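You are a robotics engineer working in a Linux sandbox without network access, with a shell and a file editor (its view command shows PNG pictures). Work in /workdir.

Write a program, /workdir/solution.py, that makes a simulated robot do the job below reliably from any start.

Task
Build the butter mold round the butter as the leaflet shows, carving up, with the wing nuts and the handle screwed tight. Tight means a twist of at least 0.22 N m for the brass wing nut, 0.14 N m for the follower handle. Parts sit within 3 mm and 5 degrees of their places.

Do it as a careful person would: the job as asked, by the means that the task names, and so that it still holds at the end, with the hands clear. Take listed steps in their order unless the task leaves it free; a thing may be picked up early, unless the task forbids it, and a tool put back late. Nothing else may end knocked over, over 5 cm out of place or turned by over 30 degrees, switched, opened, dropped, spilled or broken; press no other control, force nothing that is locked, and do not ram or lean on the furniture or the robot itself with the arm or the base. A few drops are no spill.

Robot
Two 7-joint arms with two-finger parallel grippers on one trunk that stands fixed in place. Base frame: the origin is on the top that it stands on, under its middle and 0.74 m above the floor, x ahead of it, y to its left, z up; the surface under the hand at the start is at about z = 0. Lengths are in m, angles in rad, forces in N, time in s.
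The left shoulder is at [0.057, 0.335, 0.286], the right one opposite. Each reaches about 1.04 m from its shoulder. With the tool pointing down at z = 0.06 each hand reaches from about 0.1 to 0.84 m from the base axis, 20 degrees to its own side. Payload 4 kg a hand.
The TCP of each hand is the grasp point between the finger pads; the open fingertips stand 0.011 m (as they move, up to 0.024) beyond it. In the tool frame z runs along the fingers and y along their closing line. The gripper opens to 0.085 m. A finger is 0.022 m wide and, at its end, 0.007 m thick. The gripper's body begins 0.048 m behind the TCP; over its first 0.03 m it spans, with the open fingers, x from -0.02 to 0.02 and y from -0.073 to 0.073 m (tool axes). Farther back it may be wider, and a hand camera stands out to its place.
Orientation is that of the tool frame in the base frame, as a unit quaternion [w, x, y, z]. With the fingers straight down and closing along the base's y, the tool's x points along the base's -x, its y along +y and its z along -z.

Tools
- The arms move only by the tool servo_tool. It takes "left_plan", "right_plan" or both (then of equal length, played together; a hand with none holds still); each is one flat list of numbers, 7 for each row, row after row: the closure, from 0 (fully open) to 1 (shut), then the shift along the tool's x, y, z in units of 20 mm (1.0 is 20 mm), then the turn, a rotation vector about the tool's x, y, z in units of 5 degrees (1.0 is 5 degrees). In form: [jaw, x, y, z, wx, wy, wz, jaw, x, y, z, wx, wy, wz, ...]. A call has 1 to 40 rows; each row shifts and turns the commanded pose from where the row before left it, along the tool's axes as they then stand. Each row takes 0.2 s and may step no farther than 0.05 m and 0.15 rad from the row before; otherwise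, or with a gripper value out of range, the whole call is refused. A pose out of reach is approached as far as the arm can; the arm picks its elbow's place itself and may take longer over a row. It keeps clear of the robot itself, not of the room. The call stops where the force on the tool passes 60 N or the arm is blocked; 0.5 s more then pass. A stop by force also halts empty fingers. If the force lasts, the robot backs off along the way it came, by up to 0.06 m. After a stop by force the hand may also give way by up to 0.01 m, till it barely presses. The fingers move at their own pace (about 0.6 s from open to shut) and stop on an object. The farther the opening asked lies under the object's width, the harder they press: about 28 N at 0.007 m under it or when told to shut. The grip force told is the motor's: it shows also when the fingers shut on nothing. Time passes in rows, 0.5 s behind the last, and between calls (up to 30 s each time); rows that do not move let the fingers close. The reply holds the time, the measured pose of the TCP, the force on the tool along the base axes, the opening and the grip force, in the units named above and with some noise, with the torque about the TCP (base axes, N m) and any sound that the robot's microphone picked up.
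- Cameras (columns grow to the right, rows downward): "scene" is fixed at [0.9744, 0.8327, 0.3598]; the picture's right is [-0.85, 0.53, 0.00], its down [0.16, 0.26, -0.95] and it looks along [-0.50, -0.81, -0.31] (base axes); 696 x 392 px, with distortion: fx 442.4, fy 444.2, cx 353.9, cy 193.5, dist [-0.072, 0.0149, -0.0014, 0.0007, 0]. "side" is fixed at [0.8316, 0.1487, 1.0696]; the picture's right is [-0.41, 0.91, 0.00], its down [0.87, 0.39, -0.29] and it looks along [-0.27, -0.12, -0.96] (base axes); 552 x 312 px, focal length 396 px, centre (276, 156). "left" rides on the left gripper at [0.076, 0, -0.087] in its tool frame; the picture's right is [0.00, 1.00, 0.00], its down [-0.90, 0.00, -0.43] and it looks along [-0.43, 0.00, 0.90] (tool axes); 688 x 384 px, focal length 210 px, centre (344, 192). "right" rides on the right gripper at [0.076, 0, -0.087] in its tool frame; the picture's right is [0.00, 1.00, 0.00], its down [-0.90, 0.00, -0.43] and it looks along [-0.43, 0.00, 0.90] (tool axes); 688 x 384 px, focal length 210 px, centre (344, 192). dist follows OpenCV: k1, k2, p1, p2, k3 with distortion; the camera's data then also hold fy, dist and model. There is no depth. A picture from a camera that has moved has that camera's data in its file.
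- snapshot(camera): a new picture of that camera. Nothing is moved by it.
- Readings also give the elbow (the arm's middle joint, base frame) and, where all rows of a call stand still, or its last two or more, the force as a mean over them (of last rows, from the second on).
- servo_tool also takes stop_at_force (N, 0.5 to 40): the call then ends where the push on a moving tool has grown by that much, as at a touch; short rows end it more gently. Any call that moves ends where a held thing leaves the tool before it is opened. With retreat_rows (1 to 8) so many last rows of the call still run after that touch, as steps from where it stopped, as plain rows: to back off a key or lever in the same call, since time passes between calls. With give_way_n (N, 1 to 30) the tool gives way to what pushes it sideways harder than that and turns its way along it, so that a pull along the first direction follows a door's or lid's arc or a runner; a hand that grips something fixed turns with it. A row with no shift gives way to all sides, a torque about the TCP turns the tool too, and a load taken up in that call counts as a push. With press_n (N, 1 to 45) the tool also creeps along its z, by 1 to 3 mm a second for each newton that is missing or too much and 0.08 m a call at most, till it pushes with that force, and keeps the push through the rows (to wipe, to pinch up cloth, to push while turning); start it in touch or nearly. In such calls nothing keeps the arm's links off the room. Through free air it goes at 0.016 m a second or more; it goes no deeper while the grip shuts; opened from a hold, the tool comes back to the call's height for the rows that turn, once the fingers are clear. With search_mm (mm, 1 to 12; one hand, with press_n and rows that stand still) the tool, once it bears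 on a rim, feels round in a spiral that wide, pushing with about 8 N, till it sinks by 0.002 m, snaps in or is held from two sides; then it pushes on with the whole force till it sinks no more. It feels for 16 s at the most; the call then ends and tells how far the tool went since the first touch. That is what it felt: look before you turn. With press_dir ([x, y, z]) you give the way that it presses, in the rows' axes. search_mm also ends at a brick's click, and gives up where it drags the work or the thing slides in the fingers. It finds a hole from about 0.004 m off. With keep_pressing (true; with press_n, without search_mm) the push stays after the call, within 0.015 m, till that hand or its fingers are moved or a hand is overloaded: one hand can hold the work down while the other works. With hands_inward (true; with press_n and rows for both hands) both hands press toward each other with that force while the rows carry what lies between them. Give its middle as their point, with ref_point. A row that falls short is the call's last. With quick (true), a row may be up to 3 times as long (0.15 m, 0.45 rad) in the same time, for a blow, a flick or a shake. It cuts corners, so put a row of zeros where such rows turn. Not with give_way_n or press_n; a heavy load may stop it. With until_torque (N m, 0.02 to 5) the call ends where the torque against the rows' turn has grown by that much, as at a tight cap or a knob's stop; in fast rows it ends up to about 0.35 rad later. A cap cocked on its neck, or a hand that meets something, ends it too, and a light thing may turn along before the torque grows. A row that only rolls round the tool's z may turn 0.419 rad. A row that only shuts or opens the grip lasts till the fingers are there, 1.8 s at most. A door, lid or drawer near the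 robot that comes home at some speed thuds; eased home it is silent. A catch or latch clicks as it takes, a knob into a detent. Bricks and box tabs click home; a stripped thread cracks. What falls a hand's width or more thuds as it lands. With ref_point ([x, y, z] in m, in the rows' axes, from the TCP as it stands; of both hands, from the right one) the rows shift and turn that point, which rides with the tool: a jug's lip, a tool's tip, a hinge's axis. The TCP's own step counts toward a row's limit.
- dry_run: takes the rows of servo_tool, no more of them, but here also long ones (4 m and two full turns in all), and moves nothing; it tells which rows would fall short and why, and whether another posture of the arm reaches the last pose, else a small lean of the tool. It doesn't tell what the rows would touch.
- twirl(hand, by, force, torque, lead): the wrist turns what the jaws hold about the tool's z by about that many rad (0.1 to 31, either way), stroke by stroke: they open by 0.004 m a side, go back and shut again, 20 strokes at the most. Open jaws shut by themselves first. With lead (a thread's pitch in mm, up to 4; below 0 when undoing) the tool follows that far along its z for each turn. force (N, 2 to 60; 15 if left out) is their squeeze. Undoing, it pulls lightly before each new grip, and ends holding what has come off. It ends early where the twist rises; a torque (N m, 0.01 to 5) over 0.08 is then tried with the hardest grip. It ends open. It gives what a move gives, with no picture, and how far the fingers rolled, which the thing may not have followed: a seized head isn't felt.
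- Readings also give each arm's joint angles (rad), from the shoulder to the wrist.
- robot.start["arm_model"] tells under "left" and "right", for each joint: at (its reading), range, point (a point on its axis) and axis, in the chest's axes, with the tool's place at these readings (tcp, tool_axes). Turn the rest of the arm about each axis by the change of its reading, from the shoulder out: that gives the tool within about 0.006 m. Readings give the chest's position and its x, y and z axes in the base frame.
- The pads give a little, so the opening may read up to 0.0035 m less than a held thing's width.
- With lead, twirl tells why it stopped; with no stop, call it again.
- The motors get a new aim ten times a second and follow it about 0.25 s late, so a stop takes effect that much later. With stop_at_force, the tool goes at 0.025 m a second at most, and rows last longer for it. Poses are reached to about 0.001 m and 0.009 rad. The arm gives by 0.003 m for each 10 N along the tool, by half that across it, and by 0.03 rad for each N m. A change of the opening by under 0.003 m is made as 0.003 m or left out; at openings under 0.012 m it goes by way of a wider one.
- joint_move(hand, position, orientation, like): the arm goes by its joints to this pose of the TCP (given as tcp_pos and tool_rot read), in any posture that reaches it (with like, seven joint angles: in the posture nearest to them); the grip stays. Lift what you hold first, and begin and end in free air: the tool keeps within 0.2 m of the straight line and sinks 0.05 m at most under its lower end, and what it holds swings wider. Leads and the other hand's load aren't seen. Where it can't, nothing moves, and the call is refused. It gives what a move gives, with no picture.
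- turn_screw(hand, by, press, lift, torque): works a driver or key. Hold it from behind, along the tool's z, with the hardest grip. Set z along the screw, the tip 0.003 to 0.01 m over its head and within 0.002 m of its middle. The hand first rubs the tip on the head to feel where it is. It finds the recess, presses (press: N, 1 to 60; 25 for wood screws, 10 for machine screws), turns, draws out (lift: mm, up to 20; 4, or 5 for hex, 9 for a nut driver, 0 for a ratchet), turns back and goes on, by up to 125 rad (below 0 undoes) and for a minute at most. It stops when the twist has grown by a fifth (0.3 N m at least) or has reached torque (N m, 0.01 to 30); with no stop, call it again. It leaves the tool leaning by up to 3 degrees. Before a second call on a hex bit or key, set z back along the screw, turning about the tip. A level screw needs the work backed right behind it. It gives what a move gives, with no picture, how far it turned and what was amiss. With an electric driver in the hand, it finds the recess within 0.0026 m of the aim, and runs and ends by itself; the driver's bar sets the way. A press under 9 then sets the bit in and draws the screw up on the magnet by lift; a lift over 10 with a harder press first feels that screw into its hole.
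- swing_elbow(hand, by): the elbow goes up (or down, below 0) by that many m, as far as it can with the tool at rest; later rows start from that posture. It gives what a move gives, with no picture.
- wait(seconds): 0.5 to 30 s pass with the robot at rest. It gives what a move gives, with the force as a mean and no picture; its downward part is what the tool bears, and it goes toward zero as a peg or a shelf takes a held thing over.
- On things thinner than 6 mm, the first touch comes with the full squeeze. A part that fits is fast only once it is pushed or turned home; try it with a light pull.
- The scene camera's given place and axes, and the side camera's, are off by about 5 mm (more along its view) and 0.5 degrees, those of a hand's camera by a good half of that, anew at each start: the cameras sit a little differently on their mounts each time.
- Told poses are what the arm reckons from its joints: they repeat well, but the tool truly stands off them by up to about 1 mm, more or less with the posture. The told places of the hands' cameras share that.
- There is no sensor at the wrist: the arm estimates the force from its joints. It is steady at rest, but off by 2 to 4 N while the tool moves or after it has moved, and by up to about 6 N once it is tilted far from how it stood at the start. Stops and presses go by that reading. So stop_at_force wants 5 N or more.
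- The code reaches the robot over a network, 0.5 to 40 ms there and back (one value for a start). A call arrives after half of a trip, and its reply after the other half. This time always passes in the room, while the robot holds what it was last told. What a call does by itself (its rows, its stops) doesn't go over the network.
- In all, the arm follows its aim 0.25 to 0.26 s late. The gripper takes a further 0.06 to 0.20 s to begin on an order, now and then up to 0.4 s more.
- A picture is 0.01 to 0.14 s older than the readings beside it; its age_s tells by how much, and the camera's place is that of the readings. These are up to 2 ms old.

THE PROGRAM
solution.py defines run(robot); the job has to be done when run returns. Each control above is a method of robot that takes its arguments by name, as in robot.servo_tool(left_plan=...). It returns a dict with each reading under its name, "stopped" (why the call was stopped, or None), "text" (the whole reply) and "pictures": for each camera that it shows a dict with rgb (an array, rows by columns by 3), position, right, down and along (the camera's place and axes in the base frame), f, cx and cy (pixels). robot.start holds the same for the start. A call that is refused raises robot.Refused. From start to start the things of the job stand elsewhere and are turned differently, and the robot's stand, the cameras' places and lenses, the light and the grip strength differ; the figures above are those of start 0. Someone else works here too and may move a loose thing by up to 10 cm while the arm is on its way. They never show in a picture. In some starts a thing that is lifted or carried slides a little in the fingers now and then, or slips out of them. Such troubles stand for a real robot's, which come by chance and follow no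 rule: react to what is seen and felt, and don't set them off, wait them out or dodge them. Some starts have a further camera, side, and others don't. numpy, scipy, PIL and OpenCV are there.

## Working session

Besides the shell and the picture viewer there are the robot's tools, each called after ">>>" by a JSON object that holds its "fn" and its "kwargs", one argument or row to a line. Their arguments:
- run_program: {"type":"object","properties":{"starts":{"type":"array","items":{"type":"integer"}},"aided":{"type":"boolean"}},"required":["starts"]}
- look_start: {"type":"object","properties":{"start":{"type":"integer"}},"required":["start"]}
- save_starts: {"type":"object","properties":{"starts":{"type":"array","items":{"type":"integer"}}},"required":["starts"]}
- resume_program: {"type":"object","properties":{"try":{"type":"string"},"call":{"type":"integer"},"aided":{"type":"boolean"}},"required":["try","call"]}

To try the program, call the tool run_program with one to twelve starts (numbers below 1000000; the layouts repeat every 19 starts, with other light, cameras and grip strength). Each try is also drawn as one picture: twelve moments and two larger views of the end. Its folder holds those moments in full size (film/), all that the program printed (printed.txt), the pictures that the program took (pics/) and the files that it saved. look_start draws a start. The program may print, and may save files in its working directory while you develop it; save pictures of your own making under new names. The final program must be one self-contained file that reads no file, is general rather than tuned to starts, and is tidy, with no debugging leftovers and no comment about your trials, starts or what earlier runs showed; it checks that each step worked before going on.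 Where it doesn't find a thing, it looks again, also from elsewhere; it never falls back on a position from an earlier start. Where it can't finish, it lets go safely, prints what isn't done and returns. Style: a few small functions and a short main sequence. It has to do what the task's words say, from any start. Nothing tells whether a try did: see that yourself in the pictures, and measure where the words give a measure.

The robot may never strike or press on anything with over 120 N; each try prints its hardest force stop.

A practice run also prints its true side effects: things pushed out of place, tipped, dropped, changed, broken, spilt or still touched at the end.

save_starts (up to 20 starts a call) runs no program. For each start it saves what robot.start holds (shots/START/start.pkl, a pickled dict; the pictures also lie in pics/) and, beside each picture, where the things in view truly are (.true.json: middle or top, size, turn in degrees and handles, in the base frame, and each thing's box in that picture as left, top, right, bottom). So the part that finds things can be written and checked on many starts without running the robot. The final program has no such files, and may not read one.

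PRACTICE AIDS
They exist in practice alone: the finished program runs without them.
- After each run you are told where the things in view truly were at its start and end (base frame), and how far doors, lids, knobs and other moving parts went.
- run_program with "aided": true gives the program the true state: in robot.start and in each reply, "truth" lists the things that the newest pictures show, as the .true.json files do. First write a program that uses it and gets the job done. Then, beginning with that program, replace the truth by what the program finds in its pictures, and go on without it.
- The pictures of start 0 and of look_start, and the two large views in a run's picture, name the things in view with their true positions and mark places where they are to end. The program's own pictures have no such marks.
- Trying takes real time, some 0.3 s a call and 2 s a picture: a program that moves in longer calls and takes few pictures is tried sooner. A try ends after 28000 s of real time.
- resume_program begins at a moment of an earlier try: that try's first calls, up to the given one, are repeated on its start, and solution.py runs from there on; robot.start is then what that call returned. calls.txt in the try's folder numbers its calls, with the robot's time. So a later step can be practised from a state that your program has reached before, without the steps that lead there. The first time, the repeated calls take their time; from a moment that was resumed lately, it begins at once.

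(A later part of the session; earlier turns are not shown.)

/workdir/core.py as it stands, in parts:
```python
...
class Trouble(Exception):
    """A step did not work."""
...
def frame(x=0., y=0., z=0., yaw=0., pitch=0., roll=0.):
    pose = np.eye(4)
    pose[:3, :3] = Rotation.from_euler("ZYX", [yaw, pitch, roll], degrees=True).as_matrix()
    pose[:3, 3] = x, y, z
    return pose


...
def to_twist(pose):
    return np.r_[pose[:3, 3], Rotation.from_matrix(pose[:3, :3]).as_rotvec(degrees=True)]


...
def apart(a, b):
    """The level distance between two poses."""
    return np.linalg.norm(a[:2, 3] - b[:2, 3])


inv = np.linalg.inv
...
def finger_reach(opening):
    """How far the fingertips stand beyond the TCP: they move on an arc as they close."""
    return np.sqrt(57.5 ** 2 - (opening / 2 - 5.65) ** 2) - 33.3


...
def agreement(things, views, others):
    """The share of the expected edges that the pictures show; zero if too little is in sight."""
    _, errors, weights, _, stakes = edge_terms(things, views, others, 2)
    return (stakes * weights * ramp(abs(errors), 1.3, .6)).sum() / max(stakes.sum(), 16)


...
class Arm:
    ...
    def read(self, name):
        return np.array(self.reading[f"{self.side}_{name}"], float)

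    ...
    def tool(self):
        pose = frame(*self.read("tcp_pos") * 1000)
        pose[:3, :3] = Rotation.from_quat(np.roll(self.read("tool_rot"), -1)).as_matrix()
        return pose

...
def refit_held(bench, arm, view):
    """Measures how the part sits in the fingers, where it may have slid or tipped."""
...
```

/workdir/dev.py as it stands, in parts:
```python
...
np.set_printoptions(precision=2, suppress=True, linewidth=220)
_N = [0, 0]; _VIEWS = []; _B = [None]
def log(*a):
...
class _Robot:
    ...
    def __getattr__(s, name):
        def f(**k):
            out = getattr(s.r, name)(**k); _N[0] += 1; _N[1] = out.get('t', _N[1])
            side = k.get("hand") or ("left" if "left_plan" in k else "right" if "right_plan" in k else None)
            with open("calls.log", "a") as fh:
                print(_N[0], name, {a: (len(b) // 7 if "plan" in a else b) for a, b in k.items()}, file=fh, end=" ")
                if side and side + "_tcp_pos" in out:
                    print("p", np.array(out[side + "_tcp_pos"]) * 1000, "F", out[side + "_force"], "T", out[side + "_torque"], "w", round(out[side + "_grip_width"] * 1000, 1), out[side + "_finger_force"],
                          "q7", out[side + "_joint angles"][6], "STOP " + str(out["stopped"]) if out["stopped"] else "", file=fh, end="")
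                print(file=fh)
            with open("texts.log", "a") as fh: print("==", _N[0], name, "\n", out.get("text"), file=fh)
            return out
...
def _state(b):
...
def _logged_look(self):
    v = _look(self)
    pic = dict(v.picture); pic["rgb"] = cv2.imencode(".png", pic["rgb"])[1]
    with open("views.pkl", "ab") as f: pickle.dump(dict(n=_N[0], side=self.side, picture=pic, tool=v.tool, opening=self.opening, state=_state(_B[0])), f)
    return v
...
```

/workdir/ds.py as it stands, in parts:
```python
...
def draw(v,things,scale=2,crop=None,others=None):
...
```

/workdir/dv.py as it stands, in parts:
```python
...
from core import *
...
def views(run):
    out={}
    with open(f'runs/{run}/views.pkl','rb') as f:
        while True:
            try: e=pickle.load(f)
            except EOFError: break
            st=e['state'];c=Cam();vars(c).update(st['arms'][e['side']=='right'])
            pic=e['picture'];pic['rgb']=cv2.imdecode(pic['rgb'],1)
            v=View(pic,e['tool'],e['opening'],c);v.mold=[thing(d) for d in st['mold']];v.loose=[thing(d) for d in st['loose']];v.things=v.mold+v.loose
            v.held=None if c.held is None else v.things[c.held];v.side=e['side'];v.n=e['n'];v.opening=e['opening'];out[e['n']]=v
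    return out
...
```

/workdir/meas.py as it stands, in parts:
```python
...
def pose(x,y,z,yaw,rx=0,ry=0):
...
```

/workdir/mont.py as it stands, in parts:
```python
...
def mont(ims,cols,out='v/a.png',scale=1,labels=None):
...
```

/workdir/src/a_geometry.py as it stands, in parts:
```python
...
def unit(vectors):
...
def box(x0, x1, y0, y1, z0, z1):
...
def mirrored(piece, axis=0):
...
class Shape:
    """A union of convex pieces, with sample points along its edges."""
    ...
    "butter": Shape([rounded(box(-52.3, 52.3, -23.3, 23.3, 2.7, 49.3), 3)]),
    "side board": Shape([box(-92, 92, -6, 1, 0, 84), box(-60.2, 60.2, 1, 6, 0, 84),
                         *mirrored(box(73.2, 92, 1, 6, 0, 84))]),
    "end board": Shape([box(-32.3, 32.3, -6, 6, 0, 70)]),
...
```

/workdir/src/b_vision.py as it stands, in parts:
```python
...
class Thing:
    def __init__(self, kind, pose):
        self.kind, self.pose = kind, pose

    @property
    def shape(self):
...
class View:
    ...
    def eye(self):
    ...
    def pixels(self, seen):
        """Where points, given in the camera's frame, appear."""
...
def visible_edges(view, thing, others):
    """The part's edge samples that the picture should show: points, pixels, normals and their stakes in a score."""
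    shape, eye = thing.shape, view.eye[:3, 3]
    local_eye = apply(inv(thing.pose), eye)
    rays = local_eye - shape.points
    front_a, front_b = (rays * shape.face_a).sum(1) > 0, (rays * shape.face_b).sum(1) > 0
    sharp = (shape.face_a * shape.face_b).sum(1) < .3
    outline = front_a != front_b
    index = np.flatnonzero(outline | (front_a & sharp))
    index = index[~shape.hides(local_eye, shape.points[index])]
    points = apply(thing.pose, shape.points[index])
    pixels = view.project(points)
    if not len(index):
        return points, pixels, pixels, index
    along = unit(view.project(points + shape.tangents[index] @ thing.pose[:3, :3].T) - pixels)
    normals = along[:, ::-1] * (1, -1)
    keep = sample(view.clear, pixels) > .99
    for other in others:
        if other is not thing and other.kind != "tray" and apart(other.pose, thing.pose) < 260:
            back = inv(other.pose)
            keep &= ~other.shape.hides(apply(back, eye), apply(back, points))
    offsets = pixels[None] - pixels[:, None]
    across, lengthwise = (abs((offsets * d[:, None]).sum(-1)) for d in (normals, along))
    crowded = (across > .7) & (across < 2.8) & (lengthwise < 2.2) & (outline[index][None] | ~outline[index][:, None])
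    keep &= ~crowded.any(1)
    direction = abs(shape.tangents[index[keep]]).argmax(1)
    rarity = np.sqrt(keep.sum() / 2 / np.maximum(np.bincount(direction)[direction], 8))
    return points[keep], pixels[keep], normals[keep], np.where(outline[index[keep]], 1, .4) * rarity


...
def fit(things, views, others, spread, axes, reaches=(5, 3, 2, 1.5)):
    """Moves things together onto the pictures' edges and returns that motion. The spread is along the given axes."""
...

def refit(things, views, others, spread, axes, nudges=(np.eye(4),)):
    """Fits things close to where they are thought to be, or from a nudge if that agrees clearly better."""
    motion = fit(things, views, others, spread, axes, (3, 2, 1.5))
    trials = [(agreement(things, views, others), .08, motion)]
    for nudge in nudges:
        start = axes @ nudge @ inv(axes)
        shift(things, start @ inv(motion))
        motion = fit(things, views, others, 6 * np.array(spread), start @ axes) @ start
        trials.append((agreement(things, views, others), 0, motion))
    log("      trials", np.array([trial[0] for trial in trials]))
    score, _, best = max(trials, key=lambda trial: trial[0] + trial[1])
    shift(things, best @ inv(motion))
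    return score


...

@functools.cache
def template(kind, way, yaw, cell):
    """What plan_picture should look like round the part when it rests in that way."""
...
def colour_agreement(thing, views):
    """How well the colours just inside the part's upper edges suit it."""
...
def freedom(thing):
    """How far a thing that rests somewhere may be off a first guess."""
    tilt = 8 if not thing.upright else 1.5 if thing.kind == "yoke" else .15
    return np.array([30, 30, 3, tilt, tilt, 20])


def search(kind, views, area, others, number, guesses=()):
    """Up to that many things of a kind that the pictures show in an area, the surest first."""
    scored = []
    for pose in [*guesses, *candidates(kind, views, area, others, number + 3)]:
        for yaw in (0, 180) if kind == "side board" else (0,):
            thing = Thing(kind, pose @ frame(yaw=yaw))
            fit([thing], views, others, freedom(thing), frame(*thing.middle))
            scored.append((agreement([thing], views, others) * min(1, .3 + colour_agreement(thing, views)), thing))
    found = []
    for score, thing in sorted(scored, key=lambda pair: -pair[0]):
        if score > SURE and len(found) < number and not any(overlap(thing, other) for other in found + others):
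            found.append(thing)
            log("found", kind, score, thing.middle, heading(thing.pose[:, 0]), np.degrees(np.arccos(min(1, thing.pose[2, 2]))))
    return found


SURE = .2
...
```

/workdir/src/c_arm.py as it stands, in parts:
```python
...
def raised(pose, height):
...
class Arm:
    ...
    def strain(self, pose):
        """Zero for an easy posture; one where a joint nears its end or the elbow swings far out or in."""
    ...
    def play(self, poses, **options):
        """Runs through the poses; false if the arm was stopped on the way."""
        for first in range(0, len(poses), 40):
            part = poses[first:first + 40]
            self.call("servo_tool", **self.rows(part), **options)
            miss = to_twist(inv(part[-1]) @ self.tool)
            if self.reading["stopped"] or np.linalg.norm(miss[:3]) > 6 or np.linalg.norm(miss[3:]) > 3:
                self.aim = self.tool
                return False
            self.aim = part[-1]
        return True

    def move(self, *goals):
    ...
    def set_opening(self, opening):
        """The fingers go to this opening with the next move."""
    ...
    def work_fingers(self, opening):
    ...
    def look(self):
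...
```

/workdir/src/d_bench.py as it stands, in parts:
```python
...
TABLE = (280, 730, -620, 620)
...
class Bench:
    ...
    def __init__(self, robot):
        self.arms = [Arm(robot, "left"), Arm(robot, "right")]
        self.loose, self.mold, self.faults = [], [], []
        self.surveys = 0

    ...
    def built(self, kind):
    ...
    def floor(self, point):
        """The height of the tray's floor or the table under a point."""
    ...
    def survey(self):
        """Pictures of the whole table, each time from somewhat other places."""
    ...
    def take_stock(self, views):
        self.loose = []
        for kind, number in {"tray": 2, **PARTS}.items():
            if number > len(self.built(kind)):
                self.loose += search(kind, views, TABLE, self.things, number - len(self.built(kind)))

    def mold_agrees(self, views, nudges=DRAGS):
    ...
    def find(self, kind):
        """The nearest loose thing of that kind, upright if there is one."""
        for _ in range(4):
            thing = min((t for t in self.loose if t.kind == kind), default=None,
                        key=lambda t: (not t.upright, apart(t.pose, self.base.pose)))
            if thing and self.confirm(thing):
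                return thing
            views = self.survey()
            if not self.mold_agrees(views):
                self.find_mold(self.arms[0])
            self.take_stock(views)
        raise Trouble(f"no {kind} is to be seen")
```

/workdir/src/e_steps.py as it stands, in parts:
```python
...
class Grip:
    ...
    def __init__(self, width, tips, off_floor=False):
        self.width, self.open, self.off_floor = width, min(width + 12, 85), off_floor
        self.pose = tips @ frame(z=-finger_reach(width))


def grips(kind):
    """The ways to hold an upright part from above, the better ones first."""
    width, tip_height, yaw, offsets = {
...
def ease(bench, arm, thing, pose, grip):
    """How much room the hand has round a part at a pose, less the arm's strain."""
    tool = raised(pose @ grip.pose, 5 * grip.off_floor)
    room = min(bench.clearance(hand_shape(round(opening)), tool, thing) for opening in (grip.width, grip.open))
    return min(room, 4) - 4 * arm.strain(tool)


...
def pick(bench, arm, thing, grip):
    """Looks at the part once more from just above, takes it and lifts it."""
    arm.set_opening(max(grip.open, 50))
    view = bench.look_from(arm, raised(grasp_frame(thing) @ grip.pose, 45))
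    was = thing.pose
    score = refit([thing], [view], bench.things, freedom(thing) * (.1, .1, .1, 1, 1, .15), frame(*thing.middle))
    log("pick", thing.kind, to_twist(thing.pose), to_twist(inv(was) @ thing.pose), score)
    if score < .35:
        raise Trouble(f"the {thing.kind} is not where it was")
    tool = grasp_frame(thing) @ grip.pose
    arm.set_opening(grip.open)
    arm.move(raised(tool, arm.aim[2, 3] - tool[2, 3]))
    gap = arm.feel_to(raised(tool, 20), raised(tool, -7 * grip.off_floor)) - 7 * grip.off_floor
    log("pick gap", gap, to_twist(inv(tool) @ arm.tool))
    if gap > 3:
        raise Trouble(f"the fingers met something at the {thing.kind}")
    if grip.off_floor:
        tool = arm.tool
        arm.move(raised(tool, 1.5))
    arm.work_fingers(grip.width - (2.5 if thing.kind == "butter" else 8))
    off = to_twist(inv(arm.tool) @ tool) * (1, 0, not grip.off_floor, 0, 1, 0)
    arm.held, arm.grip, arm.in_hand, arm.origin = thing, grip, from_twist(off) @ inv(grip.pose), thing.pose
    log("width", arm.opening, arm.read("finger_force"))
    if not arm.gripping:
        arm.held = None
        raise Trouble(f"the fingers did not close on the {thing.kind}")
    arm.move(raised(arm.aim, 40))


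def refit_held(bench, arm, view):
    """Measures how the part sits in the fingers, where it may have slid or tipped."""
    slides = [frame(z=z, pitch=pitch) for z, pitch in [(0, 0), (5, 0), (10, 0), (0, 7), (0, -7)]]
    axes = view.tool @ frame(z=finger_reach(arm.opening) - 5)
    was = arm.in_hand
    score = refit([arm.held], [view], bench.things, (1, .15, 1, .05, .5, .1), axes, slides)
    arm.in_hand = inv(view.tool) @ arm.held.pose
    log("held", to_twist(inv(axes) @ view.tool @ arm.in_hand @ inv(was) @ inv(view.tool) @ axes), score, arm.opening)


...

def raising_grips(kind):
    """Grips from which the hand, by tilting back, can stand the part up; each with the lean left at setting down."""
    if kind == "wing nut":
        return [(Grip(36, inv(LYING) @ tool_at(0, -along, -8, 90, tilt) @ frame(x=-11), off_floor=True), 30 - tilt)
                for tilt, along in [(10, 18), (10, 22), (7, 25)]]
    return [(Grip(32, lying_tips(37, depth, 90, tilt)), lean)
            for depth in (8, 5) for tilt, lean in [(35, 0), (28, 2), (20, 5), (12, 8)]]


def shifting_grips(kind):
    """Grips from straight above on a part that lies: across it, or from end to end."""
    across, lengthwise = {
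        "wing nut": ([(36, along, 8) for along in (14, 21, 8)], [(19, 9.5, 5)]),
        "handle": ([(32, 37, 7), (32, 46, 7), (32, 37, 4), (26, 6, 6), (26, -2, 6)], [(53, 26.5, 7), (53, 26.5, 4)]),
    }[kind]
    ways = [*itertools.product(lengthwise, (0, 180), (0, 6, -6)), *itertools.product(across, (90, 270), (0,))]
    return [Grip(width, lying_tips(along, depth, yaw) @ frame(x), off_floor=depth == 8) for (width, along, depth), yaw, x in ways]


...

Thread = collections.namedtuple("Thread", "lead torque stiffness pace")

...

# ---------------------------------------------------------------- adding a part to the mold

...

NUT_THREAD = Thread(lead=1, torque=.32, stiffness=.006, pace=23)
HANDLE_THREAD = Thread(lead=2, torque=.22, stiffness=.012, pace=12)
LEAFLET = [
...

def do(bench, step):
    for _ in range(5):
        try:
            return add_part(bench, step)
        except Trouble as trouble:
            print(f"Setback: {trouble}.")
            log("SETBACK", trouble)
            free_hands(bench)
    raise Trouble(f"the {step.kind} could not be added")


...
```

View /workdir/v/a.png

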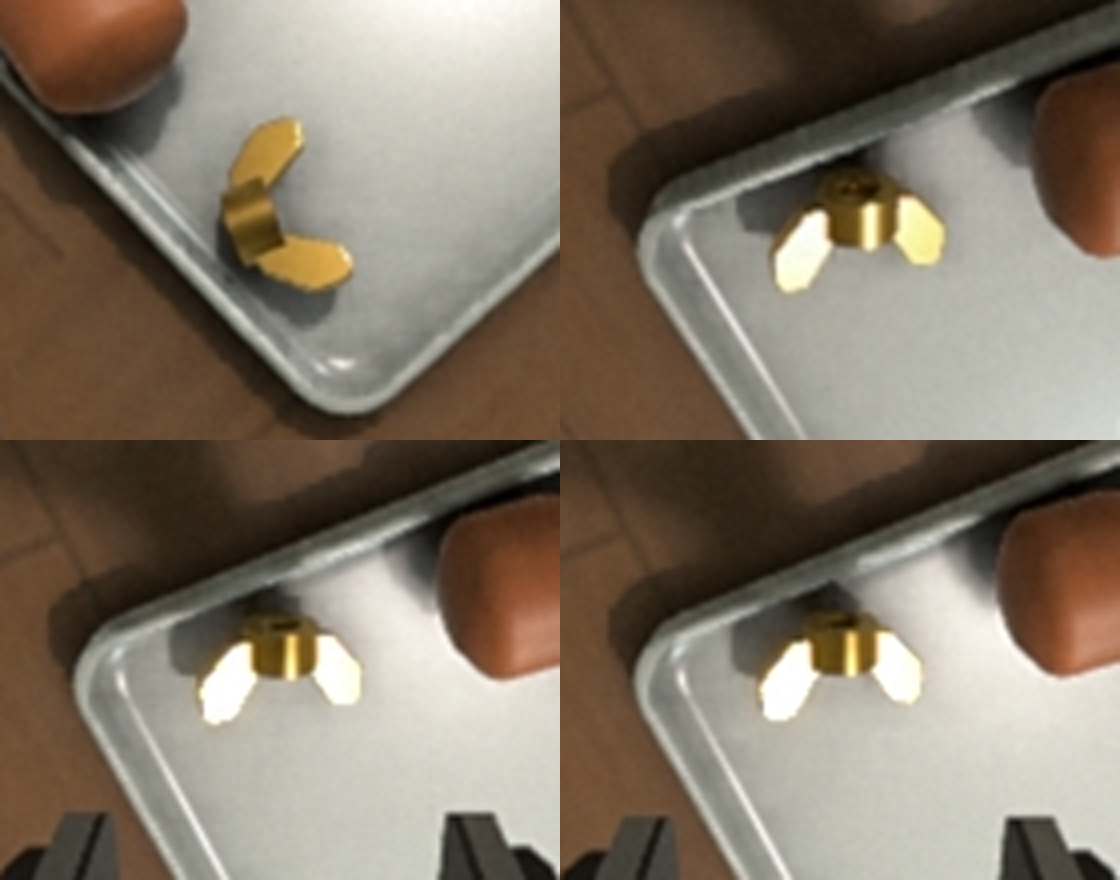

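```bash
cd /workdir && python - <<'E'
import re
def sub(f,a,b,n=1):
    s=open(f).read(); assert s.count(a)>=1,(f,a); open(f,'w').write(s.replace(a,b) if n==0 else s.replace(a,b,n))
sub('src/a_geometry.py','''Shape([box(-92, 92, -6, 1, 0, 84), box(-60.2, 60.2, 1, 6, 0, 84),
                         *mirrored(box(73.2, 92, 1, 6, 0, 84))])''','''Shape([box(-92, 92, -6, -2, 0, 84), box(-60.2, 60.2, -2, 6, 0, 84),
                         *mirrored(box(73.2, 92, -2, 6, 0, 84))])''')
sub('src/b_vision.py','''    direction = abs(shape.tangents[index[keep]]).argmax(1)
    rarity = np.sqrt(keep.sum() / 2 / np.maximum(np.bincount(direction)[direction], 8))
    return points[keep], pixels[keep], normals[keep], np.where(outline[index[keep]], 1, .4) * rarity
''','''    index = index[keep]
    direction = abs(shape.tangents[index]).argmax(1)
    rarity = np.sqrt(len(index) / 2 / np.maximum(np.bincount(direction)[direction], 8))
    broadside = np.linalg.norm(np.cross(shape.tangents[index], unit(rays[index])), axis=1)
    return points[keep], pixels[keep], normals[keep], np.where(outline[index], 1, .4) * rarity * broadside
''')
E
cat build.py; python build.py >/dev/null; grep -n "held\|STEP\|sits" runs/017_start9/log.txt | head -20
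```

```text
import glob,sys,re
parts=sorted(glob.glob('src/[a-z]_*.py'))
s='\n\n'.join(open(p).read().rstrip()+'\n' for p in parts)
open('core.py','w').write(s+'\n\nVERBOSE=[False]\ndef log(*a):\n    if VERBOSE[0]: print(*[round(float(x), 2) if isinstance(x, (float, np.floating)) else x for x in a])\n')
extras=sys.argv[1:]
if not extras: s=re.sub(r'(?m)^ *log\(.*\n','',s)
for extra in extras: s+='\n\n'+open(extra).read()
open('solution.py','w').write(s)
print(len(s.splitlines()),'lines')
1:0 0 STEP 0
19:51 88 STEP 1
27:67 149 held [-0.92 -0.58  0.52 -0.01 -0.3   0.54] 0.85 55.9
31:70 156 held [ 0.11  0.06 -0.11 -0.    0.13 -0.01] 0.87 55.9
38:78 165 sits plate [-0.32 -0.09 -0.04  0.    0.03 -0.08] 0.88
40:78 165 STEP 2
48:95 198 held [-0.19  0.13  1.17  0.    0.32  0.03] 0.7 50.8
52:98 204 held [-0.16  0.07  0.54 -0.   -0.08  0.02] 0.77 50.8
59:106 213 sits butter [-0.9  -0.11 -0.92  0.19  0.4  -0.2 ] 0.94
60:106 213 STEP 3
68:122 242 held [ 3.35 -0.12  7.25  0.03 -5.99  0.23] 0.57 12.0
72:125 249 held [-3.7   0.15 -9.67 -0.01  3.78  0.04] 0.69 12.0
85:153 291 held [-0.76 -0.71  9.34  0.03 -0.92  0.32] 0.8 12.0
89:156 298 held [  0.25   0.32 -10.02   0.06   1.97   0.02] 0.78 12.0
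102:183 342 held [-3.67 -0.76 -2.75  0.    2.86  0.74] 0.48 12.0
106:186 349 held [-0.61 -0.39 -2.04  0.02 -2.05 -0.29] 0.65 12.0
132:244 464 held [-1.65 -0.31  3.21 -0.   -7.2   0.02] 0.58 12.0
136:248 469 held [ 1.63 -0.04 -3.02  0.06  4.54  0.53] 0.62 12.0
140:252 475 held [ 0.33  0.01  1.9   0.07 -3.95 -0.07] 0.73 12.0
154:278 531 held [ 0.1  -0.32  1.56  0.03  0.72  0.42] 0.64 12.0
```

```bash
cd /workdir && cat > t_held.py <<'E'
from dv import *
import core,sys
class B: pass
for run in sys.argv[1:]:
    V=views(run);last=None
    for n,v in V.items():
        if v.held is None: last=None;continue
        a=v.camera
        if last is None: nominal=a.in_hand.copy()
        last=n
        if v.held.kind in ('handle',) and not v.held.upright: continue
        out=[]
        for pert in (frame(),frame(z=-5),frame(pitch=5),frame(pitch=-5),frame(x=4)):
            ax=frame(z=finger_reach(v.opening)-5)
            a.in_hand=ax@pert@inv(ax)@nominal;v.held.pose=v.tool@a.in_hand
            held=a.held;a.held=v.held;a.opening=v.opening
            b=B();b.things=v.things
            refit_held(b,a,v)
            d=to_twist(inv(ax)@a.in_hand@inv(nominal)@ax);out.append('%5.1f %5.1f %5.1f (%.2f)'%(d[0],d[2],d[4],agreement([v.held],[v],v.things)))
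        print(run[4:],n,'%-10s'%v.held.kind,' | '.join(out))
E
python t_held.py 017_start9 017_start18 2>&1 | cut -c1-170 | grep -v "start9 1[0-9][0-9] \|start9 2[0-9][0-9] "
```

```text
start9 67 plate       -0.9   0.5  -0.3 (0.86) |  -0.9   0.4  -0.3 (0.87) |  -1.0   0.6  -0.4 (0.88) |  -0.9   0.4  -0.2 (0.86) |   3.3   0.6  -0.5 (0.48)
start9 70 plate       -0.5  -0.3  -0.2 (0.74) |   1.4  -5.1  -0.0 (0.77) |  -0.7   0.3   0.3 (0.85) |  -0.7   0.2   0.1 (0.86) |   3.1  -1.5  -4.3 (0.54)
start9 95 butter      -0.2   1.2   0.3 (0.80) |  -0.3   1.7   0.8 (0.83) |  -0.3   1.6   0.7 (0.83) |  -0.3   1.6   0.6 (0.83) |  -0.3   1.6   0.6 (0.83)
start9 98 butter      -0.2   1.3   0.0 (0.80) |  -0.2  -0.1   1.0 (0.85) |  -0.2  -0.1   0.9 (0.84) |  -0.2  -0.1   1.1 (0.84) |  -0.2  -0.1   1.1 (0.84)
start18 67 plate       -0.6  -0.1  -0.1 (0.90) |  -0.9   0.4  -0.5 (0.88) |  -0.8   0.2  -0.0 (0.90) |  -0.9   0.3  -0.3 (0.90) |   4.5   0.1   0.0 (0.45)
start18 70 plate       -0.4  -0.5  -0.1 (0.74) |  -0.4  -0.6  -1.0 (0.76) |  -0.4  -0.3   0.1 (0.76) |  -0.5  -0.2  -0.1 (0.75) |   2.3  -1.1   6.9 (0.57)
start18 94 butter      -0.6   2.3   0.3 (0.86) |  -0.8   3.0   1.1 (0.89) |  -0.8   3.1   1.2 (0.89) |  -0.8   3.1   1.1 (0.89) |  -0.7   3.1   0.9 (0.89)
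start18 97 butter      -0.6   2.3   0.1 (0.89) |  -0.8   3.2   0.6 (0.90) |  -0.8   3.3   0.7 (0.89) |  -0.8   3.3   0.7 (0.88) |  -0.8   3.3   0.6 (0.89)
start18 121 side board  -0.7   0.0  -0.0 (0.66) |  -0.7  -0.0   0.0 (0.65) |   0.9   0.2   6.8 (0.58) |  -3.2   1.8  -9.9 (0.63) |  -1.1   2.3  -2.2 (0.64)
start18 124 side board  -0.7  -0.2   0.2 (0.80) |  -0.8  -4.0  -2.4 (0.85) |  -0.8  -3.8  -2.4 (0.82) |  -0.7  -0.3   0.3 (0.83) |  -0.8  -0.4   0.5 (0.83)
start18 153 side board  -0.2  -0.1  -0.0 (0.86) |  -0.2   0.0  -0.2 (0.87) |  -0.2  -0.8  -0.4 (0.82) |  -0.2  -0.2   0.2 (0.85) |  -0.2  -0.2   0.1 (0.85)
start18 156 side board  -0.3  -0.3   0.2 (0.89) |  -0.3  -0.5   0.6 (0.88) |  -0.4  -3.9  -2.3 (0.83) |  -0.3  -0.4   0.3 (0.88) |  -0.3  -0.6   0.6 (0.88)
start18 185 end board    0.6  -0.8   0.2 (0.83) |   1.4  -1.9  -0.1 (0.84) |   1.4  -2.0  -0.1 (0.84) |   1.3  -1.9  -0.1 (0.83) |   1.4  -2.0  -0.1 (0.83)
start18 188 end board    0.6  -0.8   0.3 (0.85) |   1.1  -1.6   0.1 (0.86) |   1.0  -1.4   0.2 (0.87) |   1.1  -1.5   0.2 (0.87) |   1.2  -1.6   0.1 (0.86)
start18 215 end board    0.0  -0.1  -0.3 (0.78) |   0.7  -0.9  -1.1 (0.79) |   0.4  -0.6  -0.8 (0.77) |   0.5  -0.6  -0.9 (0.80) |   0.8  14.8  -3.0 (0.70)
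start18 218 end board   -0.0   0.1  -0.2 (0.87) |   0.2  -0.2  -0.4 (0.87) |  -0.1   0.1  -0.2 (0.87) |   0.1  -0.1  -0.4 (0.87) |   0.9   4.1  -2.7 (0.67)
start18 246 yoke        -0.0   0.2   0.1 (0.81) |  -0.0   0.3  -0.0 (0.82) |   0.3   1.1  -1.2 (0.78) |   0.2   1.2  -1.3 (0.78) |   4.0  -3.4   6.9 (0.64)
start18 270 yoke        -0.1   0.1  -0.1 (0.84) |  -0.0   0.3  -0.5 (0.85) |   0.8   0.6   5.0 (0.69) |  -0.0   0.5  -0.5 (0.85) |   2.6  -1.7  -0.1 (0.75)
start18 294 wing nut    -0.4   9.8   0.1 (0.18) |   3.3  -3.9  -7.0 (0.19) |  -0.6  10.1   5.1 (0.16) |   0.3  10.1  -5.0 (0.13) |   2.9   8.3   0.6 (0.25)
```

```bash
cd /workdir && python t_held.py 017_start9 2>&1 | cut -c1-170 | grep "start9 1[0-5][0-9] "; python - <<'E'
from dv import *
V=views('017_start9');W=views('017_start18')
ims=[]
for v in (V[122],V[125],W[121],W[294]):
    a=v.camera
    ims.append(draw(v,[v.held],3,None,v.things)[100*3:384*3,244*3:444*3])
mont(ims,4,scale=.75)
E
```

```text
start9 122 side board   0.6   5.5   3.5 (0.69) |   0.4   0.2  -0.0 (0.66) |   0.7   5.9   3.2 (0.66) |  -0.8   8.5  -3.0 (0.54) |   3.3   5.2  -6.9 (0.60)
start9 125 side board   0.4  -0.6   0.7 (0.69) |   0.1  -3.3  -2.3 (0.78) |  -0.0  -2.4  -1.6 (0.77) |   0.1  -2.7  -2.1 (0.77) |   0.1  -0.4  -0.4 (0.77)
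start9 153 side board  -1.1   9.3  -0.9 (0.72) |  -1.1   9.4  -0.9 (0.73) |  -1.5   9.5  -0.2 (0.68) |  -0.7   9.3  -1.0 (0.75) |  -0.9   9.3  -1.0 (0.74)
start9 156 side board  -0.3  -1.9   0.9 (0.81) |  -0.3  -1.9   0.9 (0.81) |  -0.3  -1.7   1.1 (0.81) |  -0.3  -1.9   1.0 (0.82) |  -0.3  -1.6   1.0 (0.81)
```

View /workdir/v/a.png

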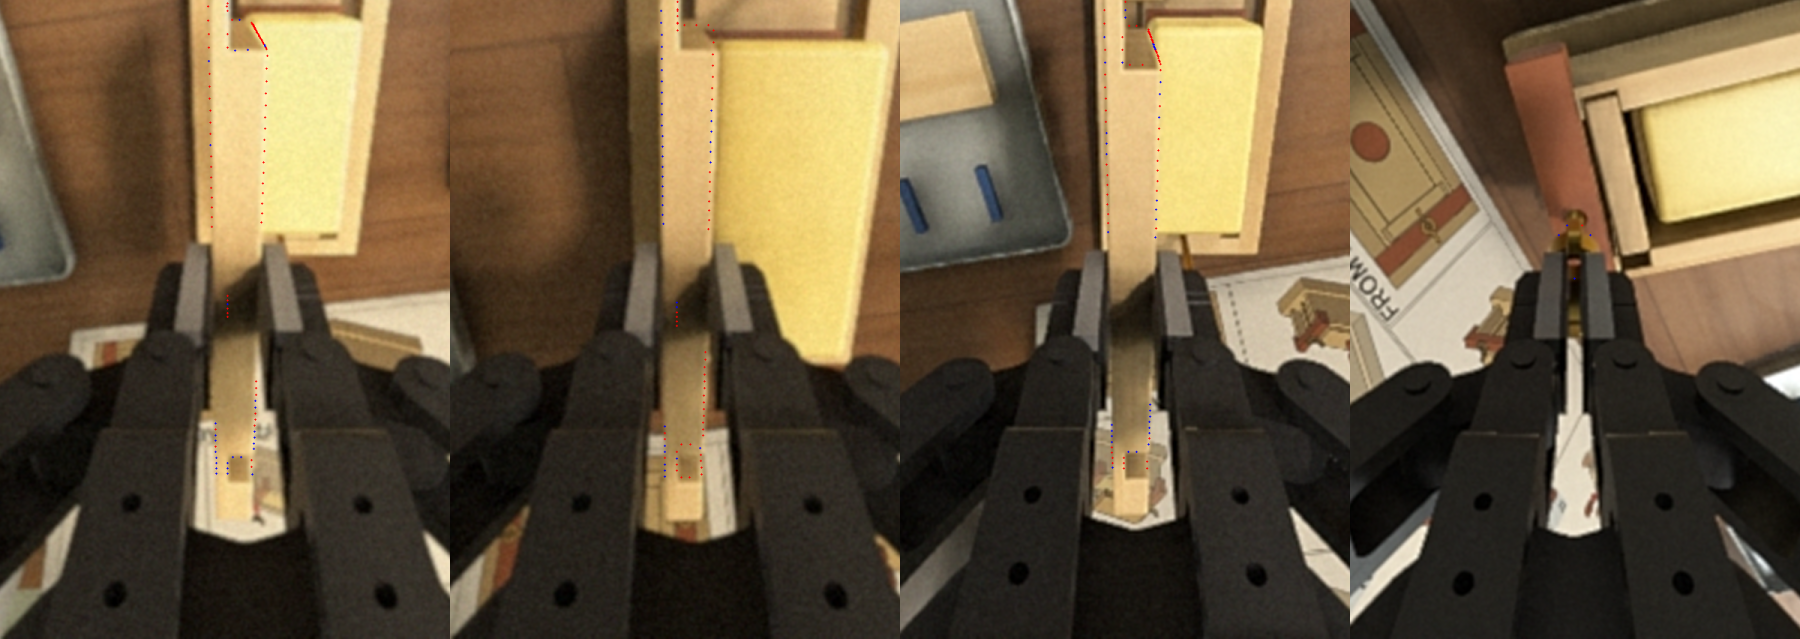

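```bash
cd /workdir && cat > t_tight.py <<'E'
import numpy as np
rng=np.random.default_rng(0)
def est(samples,k):
    angles,readings=np.transpose(samples)
    ramps=k*np.maximum(angles-angles[-1]+np.arange(80)[:,None],0)
    return ramps[(readings-ramps).var(1).argmin(),-1]
def sim(target,k,snug,coarse,fine,need):
    kt=k*rng.uniform(.75,1.3);b=rng.normal(-.04,.04);a=0;S=[(-99,0)]*3;n=0;E=[0]*need;e=0;wob=rng.uniform(0,6.28)
    while min(E[-need:])<target:
        st=max(fine,coarse-1.0*E[-1])/k;a+=st
        rho=np.exp(-st/2.5);e=rho*e+np.sqrt(1-rho**2)*rng.normal(0,.08)
        S.append((a,b+.02*np.sin(np.radians(a%180*2)+wob)+e+kt*max(0,a-snug)));E.append(est(S,k));n+=1
    return kt*max(0,a-snug),n
for name,k,snug,opts in (('nut',.009,2200,[(.3,.17,.025,2),(.3,.17,.02,3),(.3,.2,.015,3),(.3,.17,.015,4)]),('handle',.0135,1100,[(.21,.13,.02,2),(.2,.13,.015,3),(.2,.12,.015,4),(.2,.1,.012,4)])):
    for target,coarse,fine,need in opts:
        R=np.array([sim(target,k,snug+rng.uniform(0,100),coarse,fine,need) for _ in range(600)])
        print(name,target,coarse,fine,need,np.percentile(R[:,0],[0,.5,2,50,98,99.5,100]).round(2),R[:,1].mean().round())
E
python t_tight.py
```

```text
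nut 0.3 0.17 0.025 2 [0.   0.23 0.24 0.35 0.44 0.47 0.49] 163.0
nut 0.3 0.17 0.02 3 [0.17 0.22 0.26 0.36 0.46 0.47 0.49] 167.0
nut 0.3 0.2 0.015 3 [0.2  0.23 0.25 0.35 0.46 0.48 0.49] 137.0
nut 0.3 0.17 0.015 4 [0.23 0.24 0.27 0.37 0.45 0.46 0.48] 173.0
handle 0.21 0.13 0.02 2 [0.   0.   0.   0.24 0.37 0.39 0.41] 159.0
handle 0.2 0.13 0.015 3 [0.   0.   0.   0.23 0.36 0.39 0.43] 157.0
handle 0.2 0.12 0.015 4 [0.   0.   0.   0.25 0.37 0.39 0.39] 177.0
handle 0.2 0.1 0.012 4 [0.   0.   0.   0.25 0.36 0.39 0.45] 234.0
```

```bash
cd /workdir && sed -i 's/rho=np.exp(-st\/2.5)/rho=.2/' t_tight.py && sed -i 's/^for name,k,snug,opts.*/for name,k,snug,opts in (("nut",.009,2200,[(.3,.2,.015,3),(.3,.2,.01,4),(.31,.22,.01,4)]),("handle",.0135,1100,[(.21,.14,.01,4),(.21,.15,.008,5),(.22,.15,.006,5)])):/' t_tight.py && python t_tight.py
```

```text
nut 0.3 0.2 0.015 3 [0.16 0.24 0.26 0.35 0.45 0.48 0.52] 136.0
nut 0.3 0.2 0.01 4 [0.25 0.26 0.27 0.34 0.43 0.47 0.5 ] 139.0
nut 0.31 0.22 0.01 4 [0.24 0.26 0.27 0.36 0.45 0.48 0.56] 123.0
handle 0.21 0.14 0.01 4 [0.   0.15 0.18 0.26 0.35 0.39 0.43] 168.0
handle 0.21 0.15 0.008 5 [0.11 0.16 0.18 0.26 0.37 0.41 0.42] 156.0
handle 0.22 0.15 0.006 5 [0.16 0.18 0.19 0.26 0.36 0.39 0.43] 159.0
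```

```bash
cd /workdir && python - <<'E'
def sub(f,a,b):
    s=open(f).read(); assert s.count(a)==1,(f,a,s.count(a)); open(f,'w').write(s.replace(a,b))
def between(f,a,b,new):
    s=open(f).read(); i=s.index(a); j=s.index(b,i); open(f,'w').write(s[:i]+new+s[j:])
E_='src/e_steps.py';D='src/d_bench.py';B='src/b_vision.py';C='src/c_arm.py'
between(E_,'Thread = collections','# ---------------------------------------------------------------- adding','''Thread = collections.namedtuple("Thread", "lead torque stiffness push")


def twist_so_far(readings, stiffness):
    """The twist that best explains noisy (angle, torque) readings: none up to some angle, then rising steadily."""
    angles, torques = np.transpose(readings)
    ramps = stiffness * np.maximum(angles - angles[-1] + np.arange(80)[:, None], 0)
    return ramps[(torques - ramps).var(1).argmin(), -1]


def twist_released(arm):
    """The twist that the fingers held, from the reading's drop as they open: at rest its error stays the same."""
    held = arm.read("torque")[2]
    arm.work_fingers(50)
    log("   released", held, arm.read("torque")[2], held - arm.read("torque")[2])
    return held - arm.read("torque")[2]


def take_hold(arm):
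    arm.work_fingers(0)
    if not arm.gripping:
        raise Trouble(f"the {arm.held.kind} came off its stud")


def screw_tight(arm, thread):
    """Turns by steps that shrink as the twist rises, with a new hold each half turn; false if it does not come tight.
    The push keeps the mold from turning along."""
    start, angle, twist, readings = arm.aim, 0, 0, [(-99, 0)] * 3

    def turned_to(angle, back, push=0.):
        return start @ frame(z=push + thread.lead * angle / 360, yaw=angle - back)

    for back in range(0, 3600, 180):
        take_hold(arm)
        while angle - back < (240 if twist > .1 else 170):
            angle += max(.025, .64 * thread.torque - twist) / thread.stiffness
            arm.play([turned_to(angle, back, thread.push if twist > .08 else 2)])
            readings.append((angle, arm.read("torque")[2]))
            twist = twist_so_far(readings, thread.stiffness)
            log("   at", angle, readings[-1][1], twist, arm.opening, arm.read("force"), to_twist(inv(turned_to(angle, back)) @ arm.tool))
            if twist > thread.torque:
                arm.play([turned_to(angle, back)])
                if twist_released(arm) > thread.torque - .06 or twist > thread.torque + .2:
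                    return True
                take_hold(arm)
        arm.set_opening(50)
        arm.play([turned_to(angle, back + more) for more in (0, *np.linspace(0, 180, 9))])
        arm.aim = raised(arm.aim, .7 * (arm.tool[2, 3] - arm.aim[2, 3]))
    return False


''')
sub(E_,'''NUT_THREAD = Thread(lead=1, torque=.32, stiffness=.006, pace=23)
HANDLE_THREAD = Thread(lead=2, torque=.22, stiffness=.012, pace=12)''','''NUT_THREAD = Thread(lead=1, torque=.32, stiffness=.009, push=4.5)
HANDLE_THREAD = Thread(lead=2, torque=.23, stiffness=.0135, push=2)''')
sub(C,'np.linalg.norm(miss[:3]) > 6','np.linalg.norm(miss[:3]) > 8')
# failed grips
sub(E_,'''        self.pose = tips @ frame(z=-finger_reach(width))


def grips''','''        self.pose = tips @ frame(z=-finger_reach(width))


@functools.cache
def grips''')
sub(E_,'def raising_grips','@functools.cache\ndef raising_grips')
sub(E_,'def shifting_grips','@functools.cache\ndef shifting_grips')
sub(E_,'''"""How much room the hand has round a part at a pose, less the arm's strain."""''','''"""How much room the hand has round a part at a pose, less the arm's strain and the grip's failures."""''')
sub(E_,'return min(room, 4) - 4 * arm.strain(tool)','return min(room, 4) - 4 * arm.strain(tool) - 2 * bench.failed_grips.count(grip)')
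sub(E_,'''    if gap > 3:
        raise Trouble(f"the fingers met''','''    bench.failed_grips.append(grip)
    if gap > 3 + 2.5 * grip.off_floor:
        raise Trouble(f"the fingers met''')
sub(E_,'''    arm.move(raised(arm.aim, 40))


def refit_held''','''    bench.failed_grips.pop()
    arm.move(raised(arm.aim, 40))


def refit_held''')
sub(E_,'for along in (14, 21, 8)]','for along in (14, 21, 8, 24)]')
sub(E_,'''def do(bench, step):
''','''def do(bench, step):
    bench.failed_grips.clear()
''')
sub(D,'self.loose, self.mold, self.faults = [], [], []','self.loose, self.mold, self.faults, self.failed_grips, self.blanks = [], [], [], [], []')
# stock
sub(D,'''            if number > len(self.built(kind)):
                self.loose += search(kind, views, TABLE, self.things, number - len(self.built(kind)))
''','''            number -= len(self.built(kind))
            if number:
                self.loose += sorted(search(kind, views, TABLE, self.things, number + 2), key=self.doubt)[:number]

    def doubt(self, thing):
        """What lies off the trays, or where a close look has shown nothing, is less likely to be a part."""
        blanks = sum(apart(thing.pose, pose) < 20 for pose in self.blanks)
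        return (1 + blanks + (not self.floor(thing.middle))) / thing.score
''')
sub(D,'''                return thing
            views = self.survey()''','''                return thing
            self.blanks += [thing.pose] if thing else []
            views = self.survey()''')
sub(B,'''        self.kind, self.pose = kind, pose
''','''        self.kind, self.pose, self.score = kind, pose, 0
''')
sub(B,'''            scored.append((agreement([thing], views, others) * min(1, .3 + colour_agreement(thing, views)), thing))
    found = []
    for score, thing in sorted(scored, key=lambda pair: -pair[0]):
        if score > SURE and''','''            thing.score = agreement([thing], views, others) * min(1, .3 + colour_agreement(thing, views))
            scored.append(thing)
    found = []
    for thing in sorted(scored, key=lambda thing: -thing.score):
        if thing.score > SURE and''')
sub(B,'log("found", kind, score,','log("found", kind, thing.score,')
sub(B,'''    tilt = 8 if not thing.upright else''','''    tilt = 8 if not thing.upright or thing.pose[2, 3] > 14.5 else''')
sub(B,'''def refit(things, views, others, spread, axes, nudges=(np.eye(4),)):
    """Fits things close to where they are thought to be, or from a nudge if that agrees clearly better."""
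    motion = fit(things, views, others, spread, axes, (3, 2, 1.5))
    trials = [(agreement(things, views, others), .08, motion)]''','''def refit(things, views, others, spread, axes, nudges=(np.eye(4),), margin=.08):
    """Fits things close to where they are thought to be, or from a nudge if that agrees better by a margin."""
    motion = fit(things, views, others, spread, axes, (3, 2, 1.5))
    score = agreement(things, views, others)
    trials = [(max(score, .35) + margin, score, motion)]''')
sub(B,'''        trials.append((agreement(things, views, others), 0, motion))
    log("      trials", np.array([trial[0] for trial in trials]))
    score, _, best = max(trials, key=lambda trial: trial[0] + trial[1])''','''        score = agreement(things, views, others)
        trials.append((score, score, motion))
    log("      trials", np.array([trial[1] for trial in trials]))
    _, score, best = max(trials, key=lambda trial: trial[0])''')
sub(E_,'''    slides = [frame(z=z, pitch=pitch) for z, pitch in [(0, 0), (5, 0), (10, 0), (0, 7), (0, -7)]]''','''    slides = [frame(x, 0, z, pitch=pitch) for x, z, pitch in [(4, 0, 0), (-4, 0, 0), (0, 6, 0), (0, 0, 6), (0, 0, -6)]]''')
sub(E_,'axes, slides)','axes, slides, .15)')
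# truth logging
s=open('dev.py').read()
s=s.replace('''            with open("texts.log"''','''            if name == "snapshot": _T[0] = out.get("truth")
            with open("texts.log"''').replace('_B = [None]','_B = [None]; _T = [None]').replace('state=_state(_B[0])), f)','state=_state(_B[0]), truth=_T[0]), f)')
open('dev.py','w').write(s)
s=open('dv.py').read().replace("v.n=e['n'];","v.n=e['n'];v.truth=e.get('truth');");open('dv.py','w').write(s)
E
cat > x_end.py <<'E'
_let_go = let_go
def let_go(arm, opening):
    if arm.held and arm.held.kind == "end board":
        arm.look(); arm.work_fingers(opening); arm.look()
        _let_go(arm, opening); arm.look()
    else: _let_go(arm, opening)
_tr = twist_released
_cnt = [0]
def twist_released(arm):
    r = _tr(arm)
    for i in range(3):
        take_hold(arm); log("   regrip", arm.read("torque"), arm.opening); _tr(arm)
    return r
E
python t_held.py 2>&1; python mk.py 017_start18 5 LAST=10 x_end.py; head -c 900 shots/18/pics/000_side.true.json
```

```text
1395 lines
resume at call 169
{"time_s": 0.0, "things": [{"name": "mold base", "centre": [0.426, 0.045, 0.062], "size": [0.21, 0.112, 0.124], "yaw": 170.0, "tilt": 0, "foot_top_z": [0.0, 0.124], "box": [256, 107, 306, 174]}, {"name": "carved plate", "centre": [0.385, 0.225, 0.018], "size": [0.119, 0.056, 0.012], "yaw": 90.0, "tilt": 0, "foot_top_z": [0.012, 0.024], "box": [317, 125, 348, 144]}, {"name": "butter block", "centre": [0.575, -0.359, 0.03], "size": [0.11, 0.052, 0.052], "yaw": -76.0, "tilt": 0, "foot_top_z": [0.004, 0.056], "box": [138, 155, 175, 176]}, {"name": "side board", "centre": [0.361, -0.299, 0.046], "size": [0.184, 0.012, 0.084], "yaw": 93.0, "tilt": 0, "foot_top_z": [0.004, 0.088], "box": [154, 99, 213, 114]}, {"name": "end board", "centre":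 [0.479, -0.352, 0.039], "size": [0.065, 0.012, 0.07], "yaw": 93.0, "tilt": 0, "foot_top_z": [0.004, 0.074], "box": [151, 133, 175, 142]}, {"name": "yoke", "
```

>>> {"fn": "resume_program", "kwargs": {
  "try": "017_start18",
  "call": 169,
  "aided": true
}}

```text
start 18: the program ran to its end; ended at 646 s after 207 calls; force stops 1, the hardest at 95 N; side effects: mold nut is still touched; picture: runs/019_start18/film.png
truly, at the start (base frame, m): mold base middle [0.426, 0.045, 0.062], turned 170.0 degrees; carved plate middle [0.385, 0.225, 0.018], turned 90.0 degrees; butter block middle [0.575, -0.359, 0.03], turned -76.0 degrees; side board middle [0.361, -0.299, 0.046], turned 93.0 degrees; end board middle [0.479, -0.352, 0.039], turned 93.0 degrees; yoke middle [0.54, 0.439, 0.018], turned 0.0 degrees; side board middle [0.416, -0.296, 0.046], turned 93.0 degrees; end board middle [0.473, -0.233, 0.039], turned 93.0 degrees; yoke middle [0.595, 0.449, 0.018], turned 167.0 degrees; follower board middle [0.48, 0.225, 0.025], turned 90.0 degrees; brass wing nut middle [0.58, 0.195, 0.014], turned 90.0 degrees; brass wing nut middle [0.375, 0.399, 0.012], turned -23.0 degrees; follower handle middle [0.438, 0.393, 0.019], turned -6.0 degrees; enamel tray middle [0.485, 0.28, 0.008], turned 90.0 degrees; enamel tray middle [0.471, -0.293, 0.01], turned 93.0 degrees; butter mold leaflet middle [0.185, -0.024, 0.133], turned 91.0 degrees
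truly, at the end (base frame, m): mold base middle [0.538, 0.134, 0.079], turned 57.0 degrees; carved plate middle [0.537, 0.136, 0.053], turned 56.0 degrees; butter block middle [0.538, 0.129, 0.085], turned -123.0 degrees; side board middle [0.508, 0.153, 0.077], turned -124.0 degrees; end board middle [0.5, 0.079, 0.08], turned -33.0 degrees; yoke middle [0.585, 0.2, 0.121], turned -124.0 degrees; side board middle [0.567, 0.115, 0.073], turned 57.0 degrees; end board middle [0.576, 0.189, 0.085], turned -34.0 degrees; yoke middle [0.493, 0.063, 0.114], turned -123.0 degrees; follower board middle [0.501, 0.243, 0.024], turned 144.0 degrees; brass wing nut middle [0.586, 0.199, 0.152], turned 89.0 degrees; brass wing nut middle [0.377, 0.399, 0.011], turned -22.0 degrees; follower handle middle [0.439, 0.398, 0.019], turned 62.0 degrees; enamel tray middle [0.485, 0.281, 0.008], turned 90.0 degrees; enamel tray middle [0.47, -0.293, 0.01], turned 93.0 degrees; scrap tray middle [0.525, 0.3, -0.161], turned 90.0 degrees
Setback: a move was refused: row 1 steps farther than a row can; nothing moved.
Setback: a move was refused: row 1 steps farther than a row can; nothing moved.
Setback: a move was refused: row 1 steps farther than a row can; nothing moved.
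FAILED Trouble('the left arm stopped in row 25 (left hand): the force on the tool passed its limit at 95 N (the readings are from after the stop); the commanded pose is now the measured one')
[]
```

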